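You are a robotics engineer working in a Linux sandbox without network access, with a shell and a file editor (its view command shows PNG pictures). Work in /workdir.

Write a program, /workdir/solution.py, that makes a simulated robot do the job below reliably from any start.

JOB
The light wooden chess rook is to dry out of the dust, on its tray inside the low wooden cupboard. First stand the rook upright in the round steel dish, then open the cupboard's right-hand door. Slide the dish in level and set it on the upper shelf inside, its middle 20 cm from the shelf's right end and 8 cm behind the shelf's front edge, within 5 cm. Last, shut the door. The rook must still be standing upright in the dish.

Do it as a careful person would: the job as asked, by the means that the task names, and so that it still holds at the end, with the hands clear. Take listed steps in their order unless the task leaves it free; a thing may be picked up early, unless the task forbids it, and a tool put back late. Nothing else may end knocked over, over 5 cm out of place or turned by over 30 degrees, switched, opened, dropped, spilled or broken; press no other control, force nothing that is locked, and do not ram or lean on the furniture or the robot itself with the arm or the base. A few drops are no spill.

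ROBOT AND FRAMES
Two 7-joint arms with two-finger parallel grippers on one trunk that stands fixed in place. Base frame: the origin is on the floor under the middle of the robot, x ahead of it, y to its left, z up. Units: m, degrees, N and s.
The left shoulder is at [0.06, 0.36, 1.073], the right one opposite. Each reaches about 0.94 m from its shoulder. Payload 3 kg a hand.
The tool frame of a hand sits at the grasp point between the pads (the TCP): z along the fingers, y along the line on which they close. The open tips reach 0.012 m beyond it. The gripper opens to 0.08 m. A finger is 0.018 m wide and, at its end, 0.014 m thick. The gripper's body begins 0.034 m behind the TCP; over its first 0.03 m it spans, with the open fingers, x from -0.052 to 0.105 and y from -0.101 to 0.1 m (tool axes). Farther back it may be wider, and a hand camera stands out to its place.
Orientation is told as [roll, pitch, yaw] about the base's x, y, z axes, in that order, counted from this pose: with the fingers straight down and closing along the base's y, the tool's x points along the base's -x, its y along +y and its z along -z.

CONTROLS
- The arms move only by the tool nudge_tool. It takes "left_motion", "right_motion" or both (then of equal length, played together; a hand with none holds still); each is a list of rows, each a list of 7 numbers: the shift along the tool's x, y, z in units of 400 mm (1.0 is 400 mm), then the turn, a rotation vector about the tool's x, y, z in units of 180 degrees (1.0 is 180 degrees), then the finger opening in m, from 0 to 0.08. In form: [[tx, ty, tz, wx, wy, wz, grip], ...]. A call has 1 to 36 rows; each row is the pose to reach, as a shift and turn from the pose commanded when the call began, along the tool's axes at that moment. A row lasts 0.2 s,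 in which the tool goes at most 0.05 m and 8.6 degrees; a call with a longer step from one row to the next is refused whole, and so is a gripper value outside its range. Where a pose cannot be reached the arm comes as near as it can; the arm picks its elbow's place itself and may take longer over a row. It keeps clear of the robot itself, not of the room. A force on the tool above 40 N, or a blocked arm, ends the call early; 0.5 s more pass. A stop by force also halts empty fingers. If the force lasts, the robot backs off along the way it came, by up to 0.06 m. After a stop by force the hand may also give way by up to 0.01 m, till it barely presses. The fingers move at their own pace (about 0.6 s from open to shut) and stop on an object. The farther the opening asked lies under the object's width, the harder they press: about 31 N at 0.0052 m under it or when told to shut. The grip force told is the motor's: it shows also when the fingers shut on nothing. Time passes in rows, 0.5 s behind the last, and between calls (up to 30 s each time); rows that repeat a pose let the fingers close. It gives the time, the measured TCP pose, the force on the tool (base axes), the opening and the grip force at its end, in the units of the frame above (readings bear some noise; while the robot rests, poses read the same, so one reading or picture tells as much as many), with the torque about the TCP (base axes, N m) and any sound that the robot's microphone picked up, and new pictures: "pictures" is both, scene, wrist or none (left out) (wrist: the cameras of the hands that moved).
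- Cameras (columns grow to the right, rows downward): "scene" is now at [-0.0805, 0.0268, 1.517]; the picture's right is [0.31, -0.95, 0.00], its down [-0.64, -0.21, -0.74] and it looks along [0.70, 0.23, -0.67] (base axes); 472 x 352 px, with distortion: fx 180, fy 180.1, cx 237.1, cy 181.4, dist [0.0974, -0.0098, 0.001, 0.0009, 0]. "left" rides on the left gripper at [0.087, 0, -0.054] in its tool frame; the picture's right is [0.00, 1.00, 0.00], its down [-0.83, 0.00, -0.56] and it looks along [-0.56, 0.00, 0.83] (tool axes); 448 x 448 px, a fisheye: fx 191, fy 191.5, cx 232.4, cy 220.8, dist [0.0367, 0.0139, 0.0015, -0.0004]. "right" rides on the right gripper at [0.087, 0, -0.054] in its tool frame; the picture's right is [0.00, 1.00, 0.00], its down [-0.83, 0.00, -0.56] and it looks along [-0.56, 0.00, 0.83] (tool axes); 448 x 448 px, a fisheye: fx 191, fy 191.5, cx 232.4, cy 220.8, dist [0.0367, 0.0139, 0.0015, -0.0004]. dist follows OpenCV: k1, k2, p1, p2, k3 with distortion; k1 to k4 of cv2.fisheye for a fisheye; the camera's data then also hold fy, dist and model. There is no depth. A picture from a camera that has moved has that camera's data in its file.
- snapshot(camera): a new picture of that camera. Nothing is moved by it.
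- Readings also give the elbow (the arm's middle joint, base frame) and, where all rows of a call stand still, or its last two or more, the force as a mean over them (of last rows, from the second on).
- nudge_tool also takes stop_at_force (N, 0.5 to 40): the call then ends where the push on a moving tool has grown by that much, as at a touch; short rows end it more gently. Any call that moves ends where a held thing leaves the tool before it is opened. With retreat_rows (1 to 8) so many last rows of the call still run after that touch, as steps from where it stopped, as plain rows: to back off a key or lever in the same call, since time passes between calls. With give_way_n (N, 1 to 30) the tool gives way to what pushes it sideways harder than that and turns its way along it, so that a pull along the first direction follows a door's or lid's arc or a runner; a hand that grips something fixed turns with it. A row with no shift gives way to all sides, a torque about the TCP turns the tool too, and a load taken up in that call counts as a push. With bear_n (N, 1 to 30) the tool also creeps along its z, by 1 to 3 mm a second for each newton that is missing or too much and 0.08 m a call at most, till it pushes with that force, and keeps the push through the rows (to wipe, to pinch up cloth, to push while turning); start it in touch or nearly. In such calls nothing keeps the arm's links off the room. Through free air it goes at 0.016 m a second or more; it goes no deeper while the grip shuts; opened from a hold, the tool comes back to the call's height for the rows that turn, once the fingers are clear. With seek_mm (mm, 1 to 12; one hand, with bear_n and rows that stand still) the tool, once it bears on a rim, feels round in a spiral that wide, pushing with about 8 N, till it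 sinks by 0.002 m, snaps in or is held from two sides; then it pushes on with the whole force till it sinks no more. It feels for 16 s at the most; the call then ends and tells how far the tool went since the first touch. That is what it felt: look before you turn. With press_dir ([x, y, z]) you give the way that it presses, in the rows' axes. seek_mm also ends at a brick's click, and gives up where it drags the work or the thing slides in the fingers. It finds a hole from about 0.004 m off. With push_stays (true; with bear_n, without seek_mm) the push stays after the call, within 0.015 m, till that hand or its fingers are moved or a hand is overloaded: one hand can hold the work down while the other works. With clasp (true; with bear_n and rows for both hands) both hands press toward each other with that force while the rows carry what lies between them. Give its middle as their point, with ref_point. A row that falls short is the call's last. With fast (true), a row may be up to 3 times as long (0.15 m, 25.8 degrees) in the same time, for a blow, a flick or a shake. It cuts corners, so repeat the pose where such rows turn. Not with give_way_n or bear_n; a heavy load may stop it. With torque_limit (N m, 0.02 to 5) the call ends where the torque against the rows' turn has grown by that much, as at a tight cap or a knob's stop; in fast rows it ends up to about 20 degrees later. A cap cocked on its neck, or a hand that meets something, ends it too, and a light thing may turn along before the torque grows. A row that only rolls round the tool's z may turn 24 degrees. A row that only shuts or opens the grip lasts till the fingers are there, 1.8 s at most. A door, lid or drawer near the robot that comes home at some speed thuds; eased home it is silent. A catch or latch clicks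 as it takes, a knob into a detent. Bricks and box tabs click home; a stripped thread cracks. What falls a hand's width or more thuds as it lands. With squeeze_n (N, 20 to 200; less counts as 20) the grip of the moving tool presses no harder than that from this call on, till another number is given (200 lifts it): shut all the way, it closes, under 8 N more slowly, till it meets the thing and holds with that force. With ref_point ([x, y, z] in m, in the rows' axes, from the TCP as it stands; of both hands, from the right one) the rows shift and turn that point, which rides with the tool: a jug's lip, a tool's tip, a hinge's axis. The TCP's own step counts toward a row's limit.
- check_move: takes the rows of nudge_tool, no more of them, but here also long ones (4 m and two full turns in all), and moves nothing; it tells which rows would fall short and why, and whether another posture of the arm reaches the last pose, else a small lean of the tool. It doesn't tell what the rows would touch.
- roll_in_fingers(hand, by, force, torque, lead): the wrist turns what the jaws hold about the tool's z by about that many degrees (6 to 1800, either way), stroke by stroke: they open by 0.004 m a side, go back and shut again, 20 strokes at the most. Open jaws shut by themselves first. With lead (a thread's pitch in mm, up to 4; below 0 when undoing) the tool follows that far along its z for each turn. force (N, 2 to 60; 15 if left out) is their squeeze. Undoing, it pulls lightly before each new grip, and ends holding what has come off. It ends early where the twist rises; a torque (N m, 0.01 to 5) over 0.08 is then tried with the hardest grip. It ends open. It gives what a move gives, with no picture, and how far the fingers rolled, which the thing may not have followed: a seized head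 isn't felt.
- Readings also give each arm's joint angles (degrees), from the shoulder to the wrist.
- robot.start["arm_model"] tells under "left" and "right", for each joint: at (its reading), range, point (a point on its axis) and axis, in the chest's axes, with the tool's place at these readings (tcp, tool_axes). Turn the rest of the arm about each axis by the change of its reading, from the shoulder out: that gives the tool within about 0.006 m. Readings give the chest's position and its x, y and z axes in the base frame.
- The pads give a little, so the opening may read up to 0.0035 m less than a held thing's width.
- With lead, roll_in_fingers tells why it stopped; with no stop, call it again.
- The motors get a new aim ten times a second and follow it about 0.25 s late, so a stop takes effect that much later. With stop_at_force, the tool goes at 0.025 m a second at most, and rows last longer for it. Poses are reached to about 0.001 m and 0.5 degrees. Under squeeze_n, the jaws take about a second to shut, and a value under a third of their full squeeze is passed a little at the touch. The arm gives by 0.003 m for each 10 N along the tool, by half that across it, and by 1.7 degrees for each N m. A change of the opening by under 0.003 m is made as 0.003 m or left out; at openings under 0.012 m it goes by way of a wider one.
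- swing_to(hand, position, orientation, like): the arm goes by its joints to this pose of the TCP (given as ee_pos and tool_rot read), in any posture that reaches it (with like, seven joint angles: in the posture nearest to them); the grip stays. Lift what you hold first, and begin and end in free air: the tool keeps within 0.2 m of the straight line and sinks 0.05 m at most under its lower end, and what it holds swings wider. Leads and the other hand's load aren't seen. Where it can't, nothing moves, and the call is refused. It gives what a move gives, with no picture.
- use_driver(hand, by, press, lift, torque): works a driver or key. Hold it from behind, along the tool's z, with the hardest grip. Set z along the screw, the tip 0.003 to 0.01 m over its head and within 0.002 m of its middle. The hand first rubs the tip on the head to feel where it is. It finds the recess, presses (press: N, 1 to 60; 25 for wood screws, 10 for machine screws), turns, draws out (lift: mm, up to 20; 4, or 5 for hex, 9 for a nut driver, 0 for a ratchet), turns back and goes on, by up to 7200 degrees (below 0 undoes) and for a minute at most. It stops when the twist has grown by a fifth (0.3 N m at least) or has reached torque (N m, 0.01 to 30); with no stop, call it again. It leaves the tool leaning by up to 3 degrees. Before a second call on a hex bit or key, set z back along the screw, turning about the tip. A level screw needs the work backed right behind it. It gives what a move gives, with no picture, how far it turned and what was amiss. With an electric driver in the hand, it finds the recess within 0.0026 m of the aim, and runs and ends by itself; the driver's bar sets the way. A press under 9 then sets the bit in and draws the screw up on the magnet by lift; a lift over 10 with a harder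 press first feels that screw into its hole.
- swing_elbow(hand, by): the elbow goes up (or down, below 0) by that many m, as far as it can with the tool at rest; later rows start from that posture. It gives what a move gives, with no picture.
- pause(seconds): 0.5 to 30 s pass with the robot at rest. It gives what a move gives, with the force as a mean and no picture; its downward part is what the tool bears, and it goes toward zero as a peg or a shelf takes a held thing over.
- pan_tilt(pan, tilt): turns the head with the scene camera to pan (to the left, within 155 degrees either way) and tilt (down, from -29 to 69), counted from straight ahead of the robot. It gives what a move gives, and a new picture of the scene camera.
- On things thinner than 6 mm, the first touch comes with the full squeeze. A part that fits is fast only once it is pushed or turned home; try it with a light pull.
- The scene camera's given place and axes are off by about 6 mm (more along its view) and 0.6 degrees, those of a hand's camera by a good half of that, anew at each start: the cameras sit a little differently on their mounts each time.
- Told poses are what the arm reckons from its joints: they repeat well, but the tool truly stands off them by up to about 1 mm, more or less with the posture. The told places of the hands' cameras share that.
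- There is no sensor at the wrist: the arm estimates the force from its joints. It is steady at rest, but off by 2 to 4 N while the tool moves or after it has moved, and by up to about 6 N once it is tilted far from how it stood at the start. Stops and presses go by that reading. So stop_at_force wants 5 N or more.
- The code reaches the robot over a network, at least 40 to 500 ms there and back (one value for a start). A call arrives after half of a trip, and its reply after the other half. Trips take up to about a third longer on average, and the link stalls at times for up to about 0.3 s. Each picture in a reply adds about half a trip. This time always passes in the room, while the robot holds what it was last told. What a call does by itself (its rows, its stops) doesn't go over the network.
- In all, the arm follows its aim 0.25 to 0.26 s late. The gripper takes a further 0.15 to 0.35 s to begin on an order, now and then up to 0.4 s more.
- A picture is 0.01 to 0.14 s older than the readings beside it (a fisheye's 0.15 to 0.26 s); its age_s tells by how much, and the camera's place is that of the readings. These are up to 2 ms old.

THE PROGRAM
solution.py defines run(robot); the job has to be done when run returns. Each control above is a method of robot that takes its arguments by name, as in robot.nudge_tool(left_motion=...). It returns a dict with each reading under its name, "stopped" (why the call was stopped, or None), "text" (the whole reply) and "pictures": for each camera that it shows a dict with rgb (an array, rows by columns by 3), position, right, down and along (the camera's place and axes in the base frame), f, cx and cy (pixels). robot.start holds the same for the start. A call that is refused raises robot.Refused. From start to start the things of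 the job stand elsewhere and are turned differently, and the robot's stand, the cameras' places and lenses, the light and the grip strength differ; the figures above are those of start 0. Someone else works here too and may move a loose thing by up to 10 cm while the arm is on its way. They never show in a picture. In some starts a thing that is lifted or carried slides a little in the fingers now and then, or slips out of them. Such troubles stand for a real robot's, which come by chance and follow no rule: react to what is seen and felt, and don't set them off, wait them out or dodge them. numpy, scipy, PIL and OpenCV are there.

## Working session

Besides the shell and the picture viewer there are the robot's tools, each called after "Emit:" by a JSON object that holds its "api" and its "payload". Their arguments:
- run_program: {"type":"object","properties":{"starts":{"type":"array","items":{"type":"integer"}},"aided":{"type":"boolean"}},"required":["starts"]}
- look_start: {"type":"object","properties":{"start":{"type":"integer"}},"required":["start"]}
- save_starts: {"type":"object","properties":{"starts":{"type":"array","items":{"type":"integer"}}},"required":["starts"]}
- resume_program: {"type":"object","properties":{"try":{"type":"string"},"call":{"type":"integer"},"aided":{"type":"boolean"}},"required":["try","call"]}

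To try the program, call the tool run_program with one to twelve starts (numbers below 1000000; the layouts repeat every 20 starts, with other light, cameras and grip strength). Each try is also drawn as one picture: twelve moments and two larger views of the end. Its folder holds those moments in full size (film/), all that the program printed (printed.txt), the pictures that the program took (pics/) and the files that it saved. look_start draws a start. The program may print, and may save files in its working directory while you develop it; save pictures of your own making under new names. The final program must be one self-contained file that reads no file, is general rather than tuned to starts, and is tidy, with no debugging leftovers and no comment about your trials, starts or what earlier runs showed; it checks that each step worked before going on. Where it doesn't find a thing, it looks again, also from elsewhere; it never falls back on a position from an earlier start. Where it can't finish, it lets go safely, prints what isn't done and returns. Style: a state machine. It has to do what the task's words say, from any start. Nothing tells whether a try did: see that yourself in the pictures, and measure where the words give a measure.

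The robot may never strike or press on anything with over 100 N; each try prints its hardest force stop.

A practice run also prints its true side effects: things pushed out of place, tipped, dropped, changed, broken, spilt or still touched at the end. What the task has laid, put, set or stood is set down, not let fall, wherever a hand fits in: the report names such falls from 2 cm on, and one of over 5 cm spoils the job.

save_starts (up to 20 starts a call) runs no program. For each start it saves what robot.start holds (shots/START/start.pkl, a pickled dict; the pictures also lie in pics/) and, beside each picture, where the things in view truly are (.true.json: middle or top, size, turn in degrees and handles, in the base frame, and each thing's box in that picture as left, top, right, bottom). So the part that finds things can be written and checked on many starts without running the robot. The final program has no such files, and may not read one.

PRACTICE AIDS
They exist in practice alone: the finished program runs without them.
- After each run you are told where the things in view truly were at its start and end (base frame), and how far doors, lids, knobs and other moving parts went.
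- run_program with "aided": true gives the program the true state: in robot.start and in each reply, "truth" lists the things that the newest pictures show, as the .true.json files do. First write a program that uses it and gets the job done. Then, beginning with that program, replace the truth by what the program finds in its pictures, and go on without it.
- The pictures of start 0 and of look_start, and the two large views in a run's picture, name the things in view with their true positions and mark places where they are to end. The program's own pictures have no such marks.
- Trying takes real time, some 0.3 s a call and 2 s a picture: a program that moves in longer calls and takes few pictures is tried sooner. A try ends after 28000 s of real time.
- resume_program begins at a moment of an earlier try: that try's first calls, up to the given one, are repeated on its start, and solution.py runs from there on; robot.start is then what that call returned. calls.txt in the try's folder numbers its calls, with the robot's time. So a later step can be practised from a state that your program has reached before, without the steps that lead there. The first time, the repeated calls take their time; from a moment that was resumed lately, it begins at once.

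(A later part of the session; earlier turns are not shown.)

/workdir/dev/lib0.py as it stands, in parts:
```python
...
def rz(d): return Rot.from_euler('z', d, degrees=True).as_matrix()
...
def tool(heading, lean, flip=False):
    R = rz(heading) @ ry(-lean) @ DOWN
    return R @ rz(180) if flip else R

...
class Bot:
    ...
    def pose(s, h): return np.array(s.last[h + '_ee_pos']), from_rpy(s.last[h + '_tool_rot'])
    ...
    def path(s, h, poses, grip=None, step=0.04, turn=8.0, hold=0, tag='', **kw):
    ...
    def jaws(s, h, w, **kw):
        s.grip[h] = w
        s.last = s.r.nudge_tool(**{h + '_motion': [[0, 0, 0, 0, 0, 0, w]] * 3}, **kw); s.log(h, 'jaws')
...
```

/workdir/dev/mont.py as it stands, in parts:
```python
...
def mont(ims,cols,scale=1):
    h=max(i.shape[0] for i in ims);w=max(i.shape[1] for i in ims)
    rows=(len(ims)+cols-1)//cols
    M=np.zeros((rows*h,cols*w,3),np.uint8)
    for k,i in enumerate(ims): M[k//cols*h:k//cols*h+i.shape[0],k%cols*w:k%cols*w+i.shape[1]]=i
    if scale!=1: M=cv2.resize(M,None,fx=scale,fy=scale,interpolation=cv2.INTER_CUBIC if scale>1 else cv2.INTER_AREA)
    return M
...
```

```bash
cd /workdir; for f in runs/008*/log.txt; do echo $f; cut -c1-130 $f; done;  python3 - <<'E'
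import sys; sys.path.insert(0,'dev')
from cam import *; from mont import mont
P=lambda n:pickle.load(open(f'runs/008_start5/{n}.pkl','rb'))
L=lambda n:list(P(n)['pictures'].values())[0]
cv2.imwrite('dev/m1.png',mont([L(n)['rgb'][...,::-1] for n in ['d0','d1','d3','d4','d6','d7','d8','d10']],4,1))
E
```

```text
runs/008_start0/log.txt
d0 [([0.564, 0.606, 0.828], 65.0, 0, [0.8, 0.856]), ([0.629, 0.496, 0.817], -12.0, 0, [0.8, 0.834])]
d1 [([0.564, 0.606, 0.828], 65.0, 0, [0.8, 0.856]), ([0.629, 0.496, 0.817], -12.0, 0, [0.8, 0.834])]
d1 [([0.564, 0.606, 0.828], 65.0, 0, [0.8, 0.856]), ([0.629, 0.496, 0.817], -12.0, 0, [0.8, 0.834])]
    jaws [0.5637, 0.6058, 0.8512] [-0.5, 2.1, 0.8] 0.0239 24.4 None []
d2 [([0.564, 0.605, 0.828], 65.0, 0, [0.8, 0.856]), ([0.629, 0.496, 0.817], -12.0, 0, [0.8, 0.834])]
     [0.5644, 0.6057, 0.8944] [1.0, 1.2, 0.3] 0.0125 0.0 stopped in row 3 (left hand): the held thing left the tool; the commanded
d3 [([0.564, 0.604, 0.828], 65.0, 0, [0.8, 0.856]), ([0.629, 0.496, 0.817], -12.0, 0, [0.8, 0.834])]
d4 [([0.564, 0.604, 0.828], 65.0, 0, [0.8, 0.856]), ([0.629, 0.496, 0.817], -12.0, 0, [0.8, 0.834])]
d4 [([0.564, 0.604, 0.828], 65.0, 0, [0.8, 0.856]), ([0.629, 0.496, 0.817], -12.0, 0, [0.8, 0.834])]
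    touch [0.6398, 0.5002, 0.8563] [1.2, 1.3, 1.7] 0.0 24.4 None []
d5 [([0.564, 0.604, 0.828], 65.0, 0, [0.8, 0.856]), ([0.629, 0.496, 0.817], -12.0, 0, [0.8, 0.834])]
    jaws [0.6397, 0.5002, 0.8563] [1.3, 1.2, 1.8] 0.0504 0.1 None []
d6 [([0.564, 0.604, 0.828], 65.0, 0, [0.8, 0.856]), ([0.629, 0.496, 0.817], -12.0, 0, [0.8, 0.834])]
d7 [([0.564, 0.604, 0.828], 65.0, 0, [0.8, 0.856]), ([0.629, 0.496, 0.817], -12.0, 0, [0.8, 0.834])]
d7 [([0.564, 0.604, 0.828], 65.0, 0, [0.8, 0.856]), ([0.629, 0.496, 0.817], -12.0, 0, [0.8, 0.834])]
--- 22 0.828 0
    down [0.5771, 0.4774, 0.8281] [-0.6, 0.4, 1.8] 0.0299 0.0 None []
d8 [([0.564, 0.604, 0.828], 65.0, 0, [0.8, 0.856]), ([0.629, 0.496, 0.817], -12.0, 0, [0.8, 0.834])]
    jaws [0.5772, 0.4778, 0.8283] [0.4, 0.7, 2.2] 0.0036 30.9 None []
d9 [([0.564, 0.604, 0.828], 65.0, 0, [0.8, 0.856]), ([0.629, 0.495, 0.818], -14.0, 1, [0.799, 0.836])]
    lift [0.5767, 0.4766, 0.8575] [0.9, 0.7, -3.7] 0.0036 31.4 None []
d10 [([0.564, 0.604, 0.828], 65.0, 0, [0.8, 0.856]), ([0.629, 0.494, 0.847], -14.0, 2, [0.828, 0.866])]
    touch [0.5768, 0.4763, 0.8281] [0.6, 2.5, 0.0] 0.0036 31.3 stopped in row 14 (left hand): the force on the tool changed by as 
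    jaws [0.5777, 0.4769, 0.8281] [0.9, 0.9, 0.9] 0.0296 0.1 None []
d11 [([0.564, 0.604, 0.828], 65.0, 0, [0.8, 0.856]), ([0.629, 0.493, 0.817], -14.0, 0, [0.8, 0.834])]
d7 [([0.564, 0.604, 0.828], 65.0, 0, [0.8, 0.856]), ([0.629, 0.493, 0.817], -14.0, 0, [0.8, 0.834])]
d7 [([0.564, 0.604, 0.828], 65.0, 0, [0.8, 0.856]), ([0.629, 0.493, 0.817], -14.0, 0, [0.8, 0.834])]
--- 20 0.83 0
    down [0.5783, 0.474, 0.8303] [0.5, 0.6, 1.3] 0.0296 0.0 None []
d8 [([0.564, 0.604, 0.828], 65.0, 0, [0.8, 0.856]), ([0.629, 0.493, 0.817], -14.0, 0, [0.8, 0.834])]
    jaws [0.5781, 0.4754, 0.8312] [-0.1, 2.0, 2.0] 0.0027 31.1 None []
d9 [([0.564, 0.604, 0.828], 65.0, 0, [0.8, 0.856]), ([0.631, 0.492, 0.818], -17.0, 1, [0.799, 0.837])]
    lift [0.5766, 0.4729, 0.8586] [1.7, 0.2, -2.8] 0.0027 30.9 None []
d10 [([0.564, 0.604, 0.828], 65.0, 0, [0.8, 0.856]), ([0.629, 0.489, 0.843], -18.0, 3, [0.823, 0.863])]
    touch [0.5776, 0.4743, 0.8324] [0.6, 0.2, -0.1] 0.0026 31.0 stopped in row 12 (left hand): the force on the tool changed by as
    jaws [0.5774, 0.4745, 0.8316] [0.4, 0.7, 2.5] 0.0296 0.0 None []
d11 [([0.564, 0.604, 0.828], 65.0, 0, [0.8, 0.856]), ([0.63, 0.491, 0.817], -18.0, 0, [0.8, 0.834])]
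d7 [([0.564, 0.604, 0.828], 65.0, 0, [0.8, 0.856]), ([0.63, 0.491, 0.817], -18.0, 0, [0.8, 0.834])]
d7 [([0.564, 0.604, 0.828], 65.0, 0, [0.8, 0.856]), ([0.63, 0.491, 0.817], -18.0, 0, [0.8, 0.834])]
--- 24 0.83 15
    down [0.5785, 0.4732, 0.8296] [1.1, -0.1, -0.2] 0.0296 0.1 None []
d8 [([0.564, 0.604, 0.828], 65.0, 0, [0.8, 0.856]), ([0.63, 0.491, 0.817], -18.0, 0, [0.8, 0.834])]
    jaws [0.5777, 0.4732, 0.8288] [-0.3, 0.1, 1.4] 0.0029 30.9 None []
d9 [([0.564, 0.604, 0.828], 65.0, 0, [0.8, 0.856]), ([0.631, 0.491, 0.818], -18.0, 2, [0.798, 0.838])]
    lift [0.5786, 0.4719, 0.8592] [0.6, 0.1, -3.3] 0.0025 30.9 None []
d10 [([0.564, 0.604, 0.828], 65.0, 0, [0.8, 0.856]), ([0.635, 0.49, 0.841], -19.0, 2, [0.822, 0.86])]
    touch [0.5778, 0.4722, 0.8372] [0.9, 0.5, -1.8] 0.0023 31.1 stopped in row 9 (left hand): the force on the tool changed by as 
    jaws [0.5786, 0.4726, 0.8369] [0.5, -0.1, 1.3] 0.0304 0.2 None []
d11 [([0.564, 0.604, 0.828], 65.0, 0, [0.8, 0.856]), ([0.635, 0.491, 0.817], -19.0, 0, [0.8, 0.834])]
runs/008_start5/log.txt
d0 [([0.535, 0.494, 0.828], -158.0, 0, [0.8, 0.856]), ([0.612, 0.425, 0.817], -135.0, 0, [0.8, 0.834])]
d1 [([0.535, 0.494, 0.828], -158.0, 0, [0.8, 0.856]), ([0.612, 0.425, 0.817], -135.0, 0, [0.8, 0.834])]
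d1 [([0.535, 0.494, 0.828], -158.0, 0, [0.8, 0.856]), ([0.612, 0.425, 0.817], -135.0, 0, [0.8, 0.834])]
    jaws [0.5344, 0.4932, 0.8507] [-1.0, -0.8, 1.1] 0.0238 25.2 None []
d2 [([0.535, 0.494, 0.828], -158.0, 0, [0.8, 0.856]), ([0.612, 0.425, 0.817], -135.0, 0, [0.8, 0.834])]
     [0.5352, 0.4943, 0.8952] [-0.8, -1.1, -0.5] 0.0 12.8 stopped in row 3 (left hand): the held thing left the tool; the commande
d3 [([0.494, 0.47, 0.814], 5.0, 93, [0.796, 0.832]), ([0.612, 0.425, 0.817], -135.0, 0, [0.8, 0.834])]
d4 [([0.494, 0.47, 0.814], 5.0, 93, [0.796, 0.832]), ([0.612, 0.425, 0.817], -135.0, 0, [0.8, 0.834])]
d4 [([0.494, 0.47, 0.814], 5.0, 93, [0.796, 0.832]), ([0.612, 0.425, 0.817], -135.0, 0, [0.8, 0.834])]
    touch [0.6232, 0.4291, 0.8572] [1.3, -1.4, 2.3] 0.0 13.1 None []
d5 [([0.494, 0.47, 0.814], 5.0, 93, [0.796, 0.832]), ([0.612, 0.425, 0.817], -135.0, 0, [0.8, 0.834])]
    jaws [0.6231, 0.4292, 0.8572] [1.5, -1.6, 2.4] 0.0498 0.1 None []
d6 [([0.494, 0.47, 0.814], 5.0, 93, [0.796, 0.832]), ([0.612, 0.425, 0.817], -135.0, 0, [0.8, 0.834])]
d7 [([0.494, 0.47, 0.814], 5.0, 93, [0.796, 0.832]), ([0.612, 0.425, 0.817], -135.0, 0, [0.8, 0.834])]
d7 [([0.494, 0.47, 0.814], 5.0, 93, [0.796, 0.832]), ([0.612, 0.425, 0.817], -135.0, 0, [0.8, 0.834])]
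--- 22 0.828 0
    down [0.5603, 0.406, 0.8274] [-0.1, -0.3, 0.9] 0.0298 0.0 None []
d8 [([0.494, 0.47, 0.814], 5.0, 93, [0.796, 0.832]), ([0.612, 0.425, 0.817], -135.0, 0, [0.8, 0.834])]
    jaws [0.56, 0.4064, 0.827] [0.3, -0.7, 0.8] 0.0046 25.1 None []
d9 [([0.494, 0.47, 0.814], 5.0, 93, [0.796, 0.832]), ([0.612, 0.425, 0.817], -135.0, 0, [0.8, 0.835])]
    lift [0.5612, 0.4062, 0.8587] [0.1, -1.0, -2.2] 0.0046 24.7 None []
d10 [([0.494, 0.47, 0.814], 5.0, 93, [0.796, 0.832]), ([0.613, 0.425, 0.849], -135.0, 0, [0.831, 0.866])]
    touch [0.5604, 0.406, 0.8271] [1.9, -0.5, -1.2] 0.0046 24.8 stopped in row 15 (left hand): the force on the tool changed by as
    jaws [0.5604, 0.406, 0.8271] [0.9, -0.7, 0.0] 0.0296 0.1 None []
d11 [([0.494, 0.47, 0.814], 5.0, 93, [0.796, 0.832]), ([0.612, 0.425, 0.817], -135.0, 0, [0.8, 0.834])]
d7 [([0.494, 0.47, 0.814], 5.0, 93, [0.796, 0.832]), ([0.612, 0.425, 0.817], -135.0, 0, [0.8, 0.834])]
d7 [([0.494, 0.47, 0.814], 5.0, 93, [0.796, 0.832]), ([0.612, 0.425, 0.817], -135.0, 0, [0.8, 0.834])]
--- 20 0.83 0
    down [0.5603, 0.4055, 0.8304] [1.3, 0.2, 1.4] 0.0296 0.1 None []
d8 [([0.494, 0.47, 0.814], 5.0, 93, [0.796, 0.832]), ([0.612, 0.425, 0.817], -135.0, 0, [0.8, 0.834])]
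    jaws [0.5604, 0.406, 0.8311] [1.0, -0.2, 2.5] 0.0046 24.6 None []
d9 [([0.494, 0.47, 0.814], 5.0, 93, [0.796, 0.832]), ([0.613, 0.425, 0.818], -135.0, 1, [0.799, 0.836])]
    lift [0.5601, 0.4061, 0.8581] [0.1, -1.4, -3.1] 0.0046 25.3 None []
d10 [([0.494, 0.47, 0.814], 5.0, 93, [0.796, 0.832]), ([0.612, 0.425, 0.844], -135.0, 2, [0.824, 0.864])]
    touch [0.5608, 0.4062, 0.8305] [-0.1, 0.1, -0.9] 0.0046 24.6 stopped in row 16 (left hand): the force on the tool changed by a
    jaws [0.5607, 0.4062, 0.8296] [-0.5, 0.4, 0.0] 0.0295 0.0 None []
d11 [([0.494, 0.47, 0.814], 5.0, 93, [0.796, 0.832]), ([0.613, 0.426, 0.817], -135.0, 0, [0.8, 0.834])]
d7 [([0.494, 0.47, 0.814], 5.0, 93, [0.796, 0.832]), ([0.613, 0.426, 0.817], -135.0, 0, [0.8, 0.834])]
d7 [([0.494, 0.47, 0.814], 5.0, 93, [0.796, 0.832]), ([0.613, 0.426, 0.817], -135.0, 0, [0.8, 0.834])]
--- 24 0.83 15
    down [0.5612, 0.4063, 0.8294] [0.6, 0.0, 2.1] 0.0295 0.1 None []
d8 [([0.494, 0.47, 0.814], 5.0, 93, [0.796, 0.832]), ([0.613, 0.426, 0.817], -135.0, 0, [0.8, 0.834])]
    jaws [0.5619, 0.4074, 0.8299] [0.1, -0.4, 1.5] 0.0047 25.4 None []
d9 [([0.494, 0.47, 0.814], 5.0, 93, [0.796, 0.832]), ([0.614, 0.428, 0.819], -134.0, 1, [0.8, 0.838])]
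    lift [0.5604, 0.407, 0.8604] [1.7, -1.0, -2.9] 0.0047 24.7 None []
d10 [([0.494, 0.47, 0.814], 5.0, 93, [0.796, 0.832]), ([0.613, 0.428, 0.85], -134.0, 3, [0.83, 0.871])]
    touch [0.5612, 0.4073, 0.8286] [1.6, -0.3, -1.2] 0.0047 25.7 stopped in row 13 (left hand): the force on the tool changed by a
    jaws [0.5614, 0.4072, 0.8274] [1.5, -0.3, 0.8] 0.0298 0.0 None []
d11 [([0.494, 0.47, 0.814], 5.0, 93, [0.796, 0.832]), ([0.615, 0.428, 0.817], -134.0, 0, [0.8, 0.834])]
```

View /workdir/dev/m1.png

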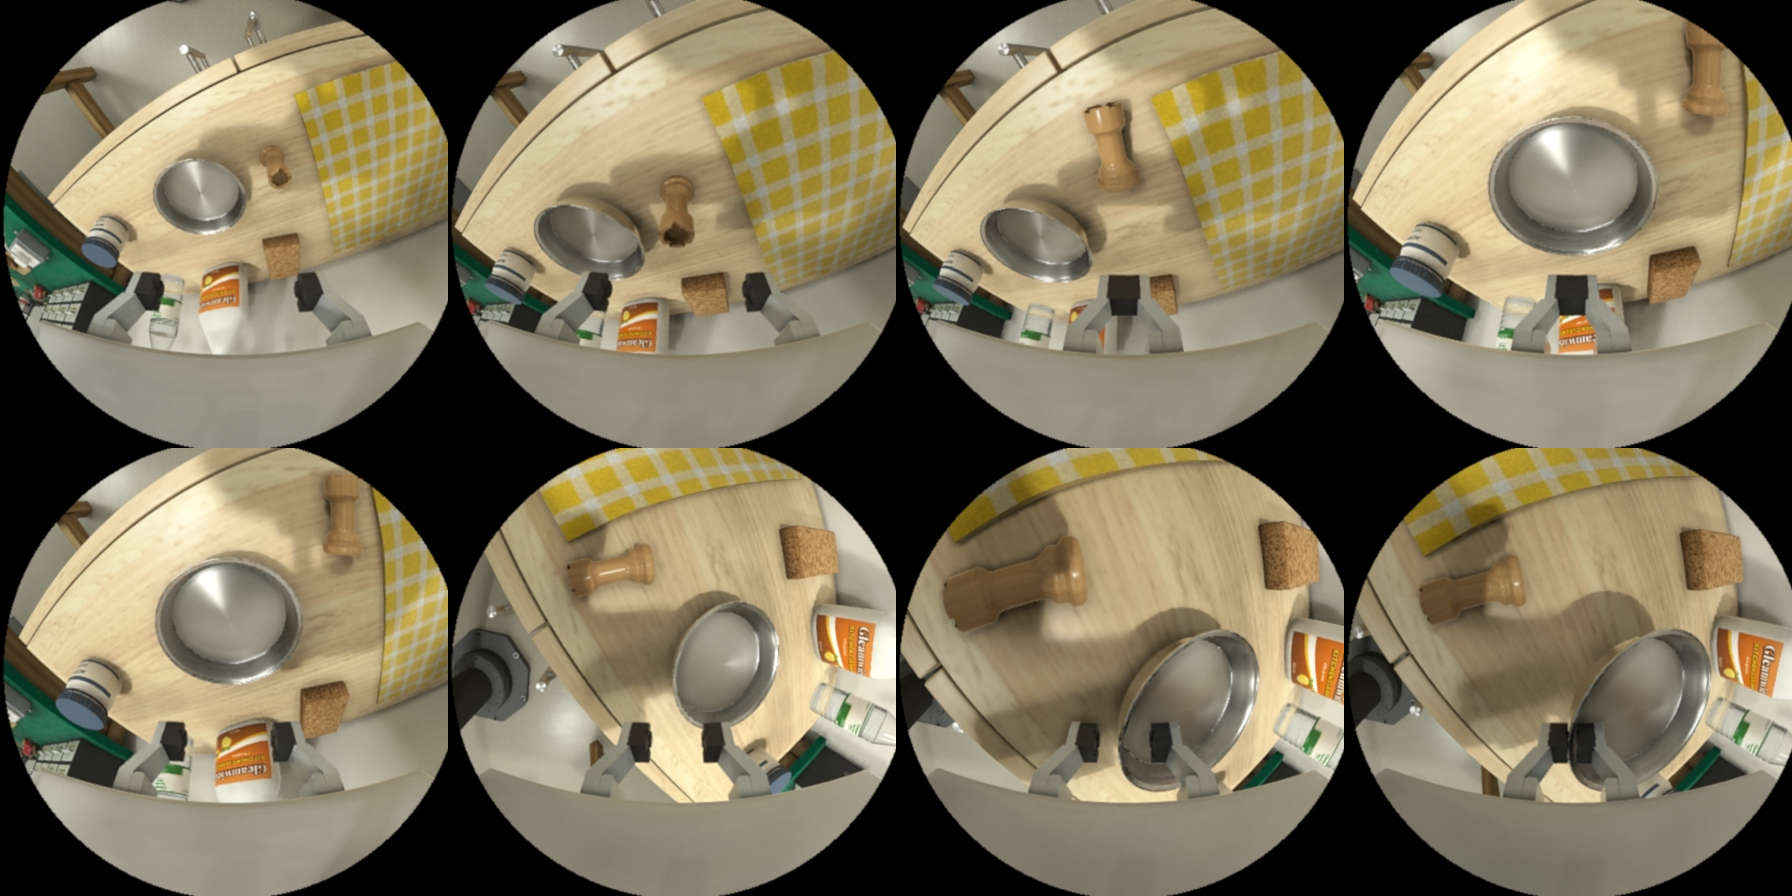

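```bash
cd /workdir
cat > dev/e5.py <<'E'

def run(robot):
    import sys; sys.stdout = open('log.txt', 'w', buffering=1)
    b = Bot(robot)
    T = {t['name']: t for t in robot.start['truth']}
    h = 'left'
    def see(n):
        for t in b.last['truth']: T[t['name']] = t
        print(n, [(T[k]['centre'], T[k]['tilt']) for k in ('chess rook', 'steel parts dish')], b.last['time_s'], b.last[h + '_ee_pos'][2], b.last[h + '_width'], b.last[h + '_finger_force'], (b.last['stopped'] or '')[:60])
        return np.array(T['chess rook']['centre'])
    b.log = lambda h, tag: 0
    R = tool(20, 10)
    rook = see('')
    for z, sq in [(0.851, 25), (0.845, 200), (0.832, 200)]:
        print('--', z, sq)
        for i in range(2):
            b.path(h, [(np.r_[rook[:2], 0.90], R)], pictures='wrist' if i == 0 else 'none'); rook = see('above')
        if T['chess rook']['tilt'] > 20: break
        b.path(h, [(np.r_[rook[:2], z], R)], step=0.015, grip=0.06)
        b.jaws(h, 0, squeeze_n=sq); see('shut')
        b.path(h, [(np.r_[rook[:2], z + 0.044], R)], step=0.015); see('lift')
        if b.last['stopped']:
            b.path(h, [(np.r_[rook[:2], 0.91], R)], grip=0.06); rook = see('lost'); continue
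        b.path(h, [(np.r_[rook[:2], z], R)], step=0.005); see('down')
        b.jaws(h, 0.06); rook = see('open')
E
cat dev/lib0.py dev/e5.py > solution.py
```

```text
(no output)
```

Emit:
{"api": "run_program", "payload": {"starts": [5,6,10], "aided": true}}

```text
start 5: the program ran to its end; ended at 37 s after 21 calls; force stops 0; side effects: none; picture: runs/009_start5/film.png
truly, at the start (base frame, m): chess rook middle [0.535, 0.494, 0.828], turned -158.0 degrees; parts dish top [0.612, 0.425, 0.814], turned -135.0 degrees; right paint cupboard door middle [0.591, 0.274, 0.441], turned to 0.0 degrees (shut 0.0, open 108.0); steel parts dish middle [0.612, 0.425, 0.817], turned -135.0 degrees; spray bottle trigger middle [0.776, 0.544, 1.025], turned to -0.0 degrees (shut 0.0, open 20.0); duster middle [0.444, 0.708, 0.803], its own corners [[0.218, 0.695, 0.803], [0.456, 0.483, 0.803], [0.668, 0.722, 0.804], [0.431, 0.932, 0.806]], 100% lying open; lid middle [0.75, 0.283, 0.863], turned -30.0 degrees; white paint pot middle [0.75, 0.283, 0.833], turned -30.0 degrees; sanding block middle [0.707, 0.608, 0.815], turned 35.0 degrees; spray bottle middle [0.806, 0.523, 0.935], turned -35.0 degrees
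truly, at the end (base frame, m): chess rook middle [0.538, 0.496, 0.828], turned -157.0 degrees; parts dish top [0.612, 0.425, 0.814], turned -135.0 degrees; right paint cupboard door middle [0.591, 0.274, 0.441], turned to 0.0 degrees (shut 0.0, open 108.0); steel parts dish middle [0.612, 0.425, 0.817], turned -135.0 degrees; sanding block middle [0.707, 0.608, 0.815], turned 35.0 degrees; duster middle [0.444, 0.708, 0.803], its own corners [[0.218, 0.695, 0.803], [0.456, 0.483, 0.803], [0.668, 0.722, 0.804], [0.431, 0.932, 0.806]], 100% lying open; spray bottle middle [0.806, 0.523, 0.935], turned -35.0 degrees; white paint pot middle [0.75, 0.283, 0.833], turned -30.0 degrees; lid middle [0.75, 0.283, 0.863], turned -30.0 degrees; spray bottle trigger middle [0.776, 0.544, 1.025], turned to -0.0 degrees (shut 0.0, open 20.0); water bottle middle [0.898, 0.417, 0.906], turned -45.0 degrees
truly, parts that move: right paint cupboard door turns from 0 (shut) to 108 (open) degrees: 0 at the start, 0 to 0 on the way, 0 at the end; spray bottle trigger turns from 0 (shut) to 20 (open) degrees: -0 at the start, -0 to -0 on the way, -0 at the end

start 6: the program ran to its end; ended at 34 s after 21 calls; force stops 0; side effects: none; picture: runs/009_start6/film.png
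truly, at the start (base frame, m): chess rook middle [0.58, 0.535, 0.828], turned 57.0 degrees; parts dish top [0.642, 0.437, 0.814], turned -45.0 degrees; right paint cupboard door middle [0.626, 0.31, 0.441], turned to 0.0 degrees (shut 0.0, open 108.0); steel parts dish middle [0.642, 0.437, 0.817], turned -45.0 degrees; duster middle [0.479, 0.744, 0.803], its own corners [[0.254, 0.73, 0.803], [0.491, 0.519, 0.803], [0.703, 0.757, 0.804], [0.466, 0.967, 0.806]], 100% lying open
truly, at the end (base frame, m): chess rook middle [0.581, 0.535, 0.828], turned 58.0 degrees; parts dish top [0.642, 0.437, 0.814], turned -45.0 degrees; right paint cupboard door middle [0.626, 0.31, 0.441], turned to 0.0 degrees (shut 0.0, open 108.0); steel parts dish middle [0.642, 0.437, 0.817], turned -45.0 degrees; sanding block middle [0.742, 0.644, 0.815], turned 35.0 degrees; duster middle [0.479, 0.744, 0.803], its own corners [[0.254, 0.73, 0.803], [0.491, 0.519, 0.803], [0.703, 0.757, 0.804], [0.466, 0.967, 0.806]], 100% lying open; spray bottle middle [0.841, 0.559, 0.935], turned -35.0 degrees; white paint pot middle [0.785, 0.319, 0.833], turned -30.0 degrees; lid middle [0.785, 0.319, 0.863], turned -30.0 degrees; spray bottle trigger middle [0.811, 0.58, 1.025], turned to -0.0 degrees (shut 0.0, open 20.0); water bottle middle [0.933, 0.453, 0.906], turned -45.0 degrees; lid middle [0.933, 0.453, 1.01], turned -45.0 degrees
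truly, parts that move: right paint cupboard door turns from 0 (shut) to 108 (open) degrees: 0 at the start, 0 to 0 on the way, 0 at the end; spray bottle trigger turns from 0 (shut) to 20 (open) degrees: -0 at the start, -0 to -0 on the way, -0 at the end

start 10: the program ran to its end; ended at 33 s after 21 calls; force stops 0; side effects: rook tipped; rook on the floor; picture: runs/009_start10/film.png
truly, at the start (base frame, m): chess rook middle [0.561, 0.429, 0.828], turned 154.0 degrees; parts dish top [0.658, 0.38, 0.814], turned 135.0 degrees; right paint cupboard door middle [0.627, 0.239, 0.441], turned to 0.0 degrees (shut 0.0, open 108.0); steel parts dish middle [0.658, 0.38, 0.817], turned 135.0 degrees; duster middle [0.479, 0.673, 0.803], its own corners [[0.254, 0.659, 0.803], [0.491, 0.448, 0.803], [0.703, 0.686, 0.804], [0.467, 0.897, 0.806]], 100% lying open; lid middle [0.785, 0.247, 0.863], turned -30.0 degrees; white paint pot middle [0.785, 0.247, 0.833], turned -30.0 degrees
truly, at the end (base frame, m): chess rook middle [0.207, 0.203, 0.014], turned -69.0 degrees; parts dish top [0.658, 0.38, 0.814], turned 135.0 degrees; right paint cupboard door middle [0.627, 0.239, 0.441], turned to -0.0 degrees (shut 0.0, open 108.0); steel parts dish middle [0.658, 0.38, 0.817], turned 135.0 degrees; sanding block middle [0.742, 0.573, 0.815], turned 35.0 degrees; duster middle [0.479, 0.673, 0.803], its own corners [[0.254, 0.659, 0.803], [0.491, 0.448, 0.803], [0.703, 0.686, 0.804], [0.467, 0.897, 0.806]], 100% lying open; white paint pot middle [0.785, 0.247, 0.833], turned -30.0 degrees; lid middle [0.785, 0.247, 0.863], turned -30.0 degrees; spray bottle middle [0.841, 0.488, 0.935], turned -35.0 degrees; spray bottle trigger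 middle [0.811, 0.509, 1.025], turned to -0.0 degrees (shut 0.0, open 20.0); water bottle middle [0.933, 0.382, 0.906], turned -45.0 degrees; lid middle [0.933, 0.382, 1.01], turned -45.0 degrees
truly, parts that move: right paint cupboard door turns from 0 (shut) to 108 (open) degrees: 0 at the start, 0 to 0 on the way, -0 at the end; spray bottle trigger turns from 0 (shut) to 20 (open) degrees: -0 at the start, -0 to -0 on the way, -0 at the end
```

```bash
cd /workdir; for f in runs/009*/log.txt; do echo $f; grep -v '^above\|^open' $f | cut -c1-170; done
```

```text
runs/009_start10/log.txt
 [([0.561, 0.429, 0.828], 0), ([0.658, 0.38, 0.817], 0)] 0.0 1.0342 0.08 0.0 
-- 0.851 25
shut [([0.561, 0.428, 0.828], 1), ([0.658, 0.38, 0.817], 0)] 6.2 0.8514 0.024 20.1 
lift [([0.56, 0.429, 0.872], 1), ([0.658, 0.38, 0.817], 0)] 7.4 0.8953 0.024 20.0 
down [([0.56, 0.429, 0.828], 1), ([0.658, 0.38, 0.817], 0)] 9.8 0.8513 0.024 19.5 
-- 0.845 200
shut [([0.56, 0.43, 0.828], 0), ([0.658, 0.38, 0.817], 0)] 16.8 0.8445 0.0246 20.0 
lift [([0.56, 0.43, 0.872], 0), ([0.658, 0.38, 0.817], 0)] 18.0 0.8887 0.0246 20.3 
down [([0.56, 0.43, 0.829], 1), ([0.658, 0.38, 0.817], 0)] 20.4 0.8455 0.0246 20.2 
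-- 0.832 200
shut [([0.56, 0.431, 0.829], 1), ([0.658, 0.38, 0.817], 0)] 27.8 0.8319 0.0173 20.2 
lift [([0.56, 0.431, 0.873], 1), ([0.658, 0.38, 0.817], 0)] 29.0 0.8761 0.0173 19.9 
down [([0.515, 0.393, 0.814], 94), ([0.658, 0.38, 0.817], 0)] 30.7 0.8441 0.0 15.1 stopped in row 7 (left hand): the held thing left the tool; 
runs/009_start5/log.txt
 [([0.535, 0.494, 0.828], 0), ([0.612, 0.425, 0.817], 0)] 0.0 1.108 0.08 0.0 
-- 0.851 25
shut [([0.535, 0.494, 0.828], 1), ([0.612, 0.425, 0.817], 0)] 7.1 0.8512 0.0238 24.6 
lift [([0.536, 0.494, 0.872], 1), ([0.612, 0.425, 0.817], 0)] 8.4 0.8949 0.0238 25.0 
down [([0.535, 0.495, 0.828], 1), ([0.612, 0.425, 0.817], 0)] 11.1 0.8512 0.0238 25.1 
-- 0.845 200
shut [([0.535, 0.495, 0.828], 0), ([0.612, 0.425, 0.817], 0)] 18.8 0.8456 0.0247 24.3 
lift [([0.537, 0.495, 0.872], 1), ([0.612, 0.425, 0.817], 0)] 20.2 0.8894 0.0247 25.1 
down [([0.536, 0.495, 0.828], 1), ([0.612, 0.425, 0.817], 0)] 22.8 0.8459 0.0247 25.2 
-- 0.832 200
shut [([0.535, 0.496, 0.829], 1), ([0.612, 0.425, 0.817], 0)] 31.0 0.8316 0.0175 25.0 
lift [([0.536, 0.496, 0.873], 1), ([0.612, 0.425, 0.817], 0)] 32.4 0.8757 0.0175 25.5 
down [([0.537, 0.496, 0.83], 1), ([0.612, 0.425, 0.817], 0)] 35.0 0.8327 0.0175 25.5 
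runs/009_start6/log.txt
 [([0.58, 0.535, 0.828], 0), ([0.642, 0.437, 0.817], 0)] 0.0 1.1273 0.0801 0.2 
-- 0.851 25
shut [([0.58, 0.535, 0.828], 1), ([0.642, 0.437, 0.817], 0)] 7.3 0.8514 0.0238 23.2 
lift [([0.579, 0.534, 0.871], 1), ([0.642, 0.437, 0.817], 0)] 8.5 0.8942 0.0238 23.0 
down [([0.58, 0.535, 0.829], 1), ([0.642, 0.437, 0.817], 0)] 11.0 0.8522 0.0238 23.3 
-- 0.845 200
shut [([0.58, 0.534, 0.828], 0), ([0.642, 0.437, 0.817], 0)] 18.0 0.8452 0.0246 30.5 
lift [([0.581, 0.534, 0.871], 1), ([0.642, 0.437, 0.817], 0)] 19.3 0.8889 0.0246 29.6 
down [([0.581, 0.535, 0.828], 0), ([0.642, 0.437, 0.817], 0)] 21.7 0.8454 0.0246 29.8 
-- 0.832 200
shut [([0.581, 0.534, 0.829], 0), ([0.642, 0.437, 0.817], 0)] 28.9 0.8317 0.0174 29.9 
lift [([0.58, 0.535, 0.873], 0), ([0.642, 0.437, 0.817], 0)] 30.2 0.8764 0.0174 30.2 
down [([0.581, 0.535, 0.829], 0), ([0.642, 0.437, 0.817], 0)] 32.6 0.8324 0.0174 30.1 
```

```bash
cd /workdir
cat > dev/e5.py <<'E'

def run(robot):
    import sys; sys.stdout = open('log.txt', 'w', buffering=1)
    b = Bot(robot)
    T = {t['name']: t for t in robot.start['truth']}
    h = 'left'
    def see(n):
        for t in b.last['truth']: T[t['name']] = t
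        print(n, [(T[k]['centre'], T[k]['tilt']) for k in ('chess rook', 'steel parts dish')], b.last['time_s'], b.last[h + '_ee_pos'], b.last[h + '_width'], b.last[h + '_finger_force'], (b.last['stopped'] or '')[:60])
        return np.array(T['chess rook']['centre'])
    b.log = lambda h, tag: 0
    R = tool(45, 0)
    rook = see(''); z = 0.849
    o = np.array(T['right paint cupboard door']['pivot']) * [1, 1, 0]
    for k in range(5):
        for i in range(2):
            b.path(h, [(np.r_[rook[:2], 0.90], R)]); rook = see('above')
        if T['chess rook']['tilt'] > 20: break
        b.path(h, [(np.r_[rook[:2], z], R)], step=0.015, grip=0.06)
        b.jaws(h, 0.021, squeeze_n=20); see('shut')
        to = o + rz(45) @ [0.22 if k % 2 == 0 else 0.12, 0.40, z]
        for n, p, st in [('lift', np.r_[rook[:2], z + 0.042], 0.015), ('carry', to + [0, 0, 0.042], 0.025), ('down', to, 0.008)]:
            b.path(h, [(p, R)], step=st); see(n)
            if b.last['stopped']: break
        if b.last['stopped']:
            for i in range(4): b.last = robot.pause(seconds=0.5); see('lost')
        b.jaws(h, 0.06)
        b.path(h, [(b.pose(h)[0] * [1, 1, 0] + [0, 0, 0.9], R)]); rook = see('open')
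    robot.pan_tilt(pan=-150, tilt=-20)
E
cat dev/lib0.py dev/e5.py > solution.py
```

```text
(no output)
```

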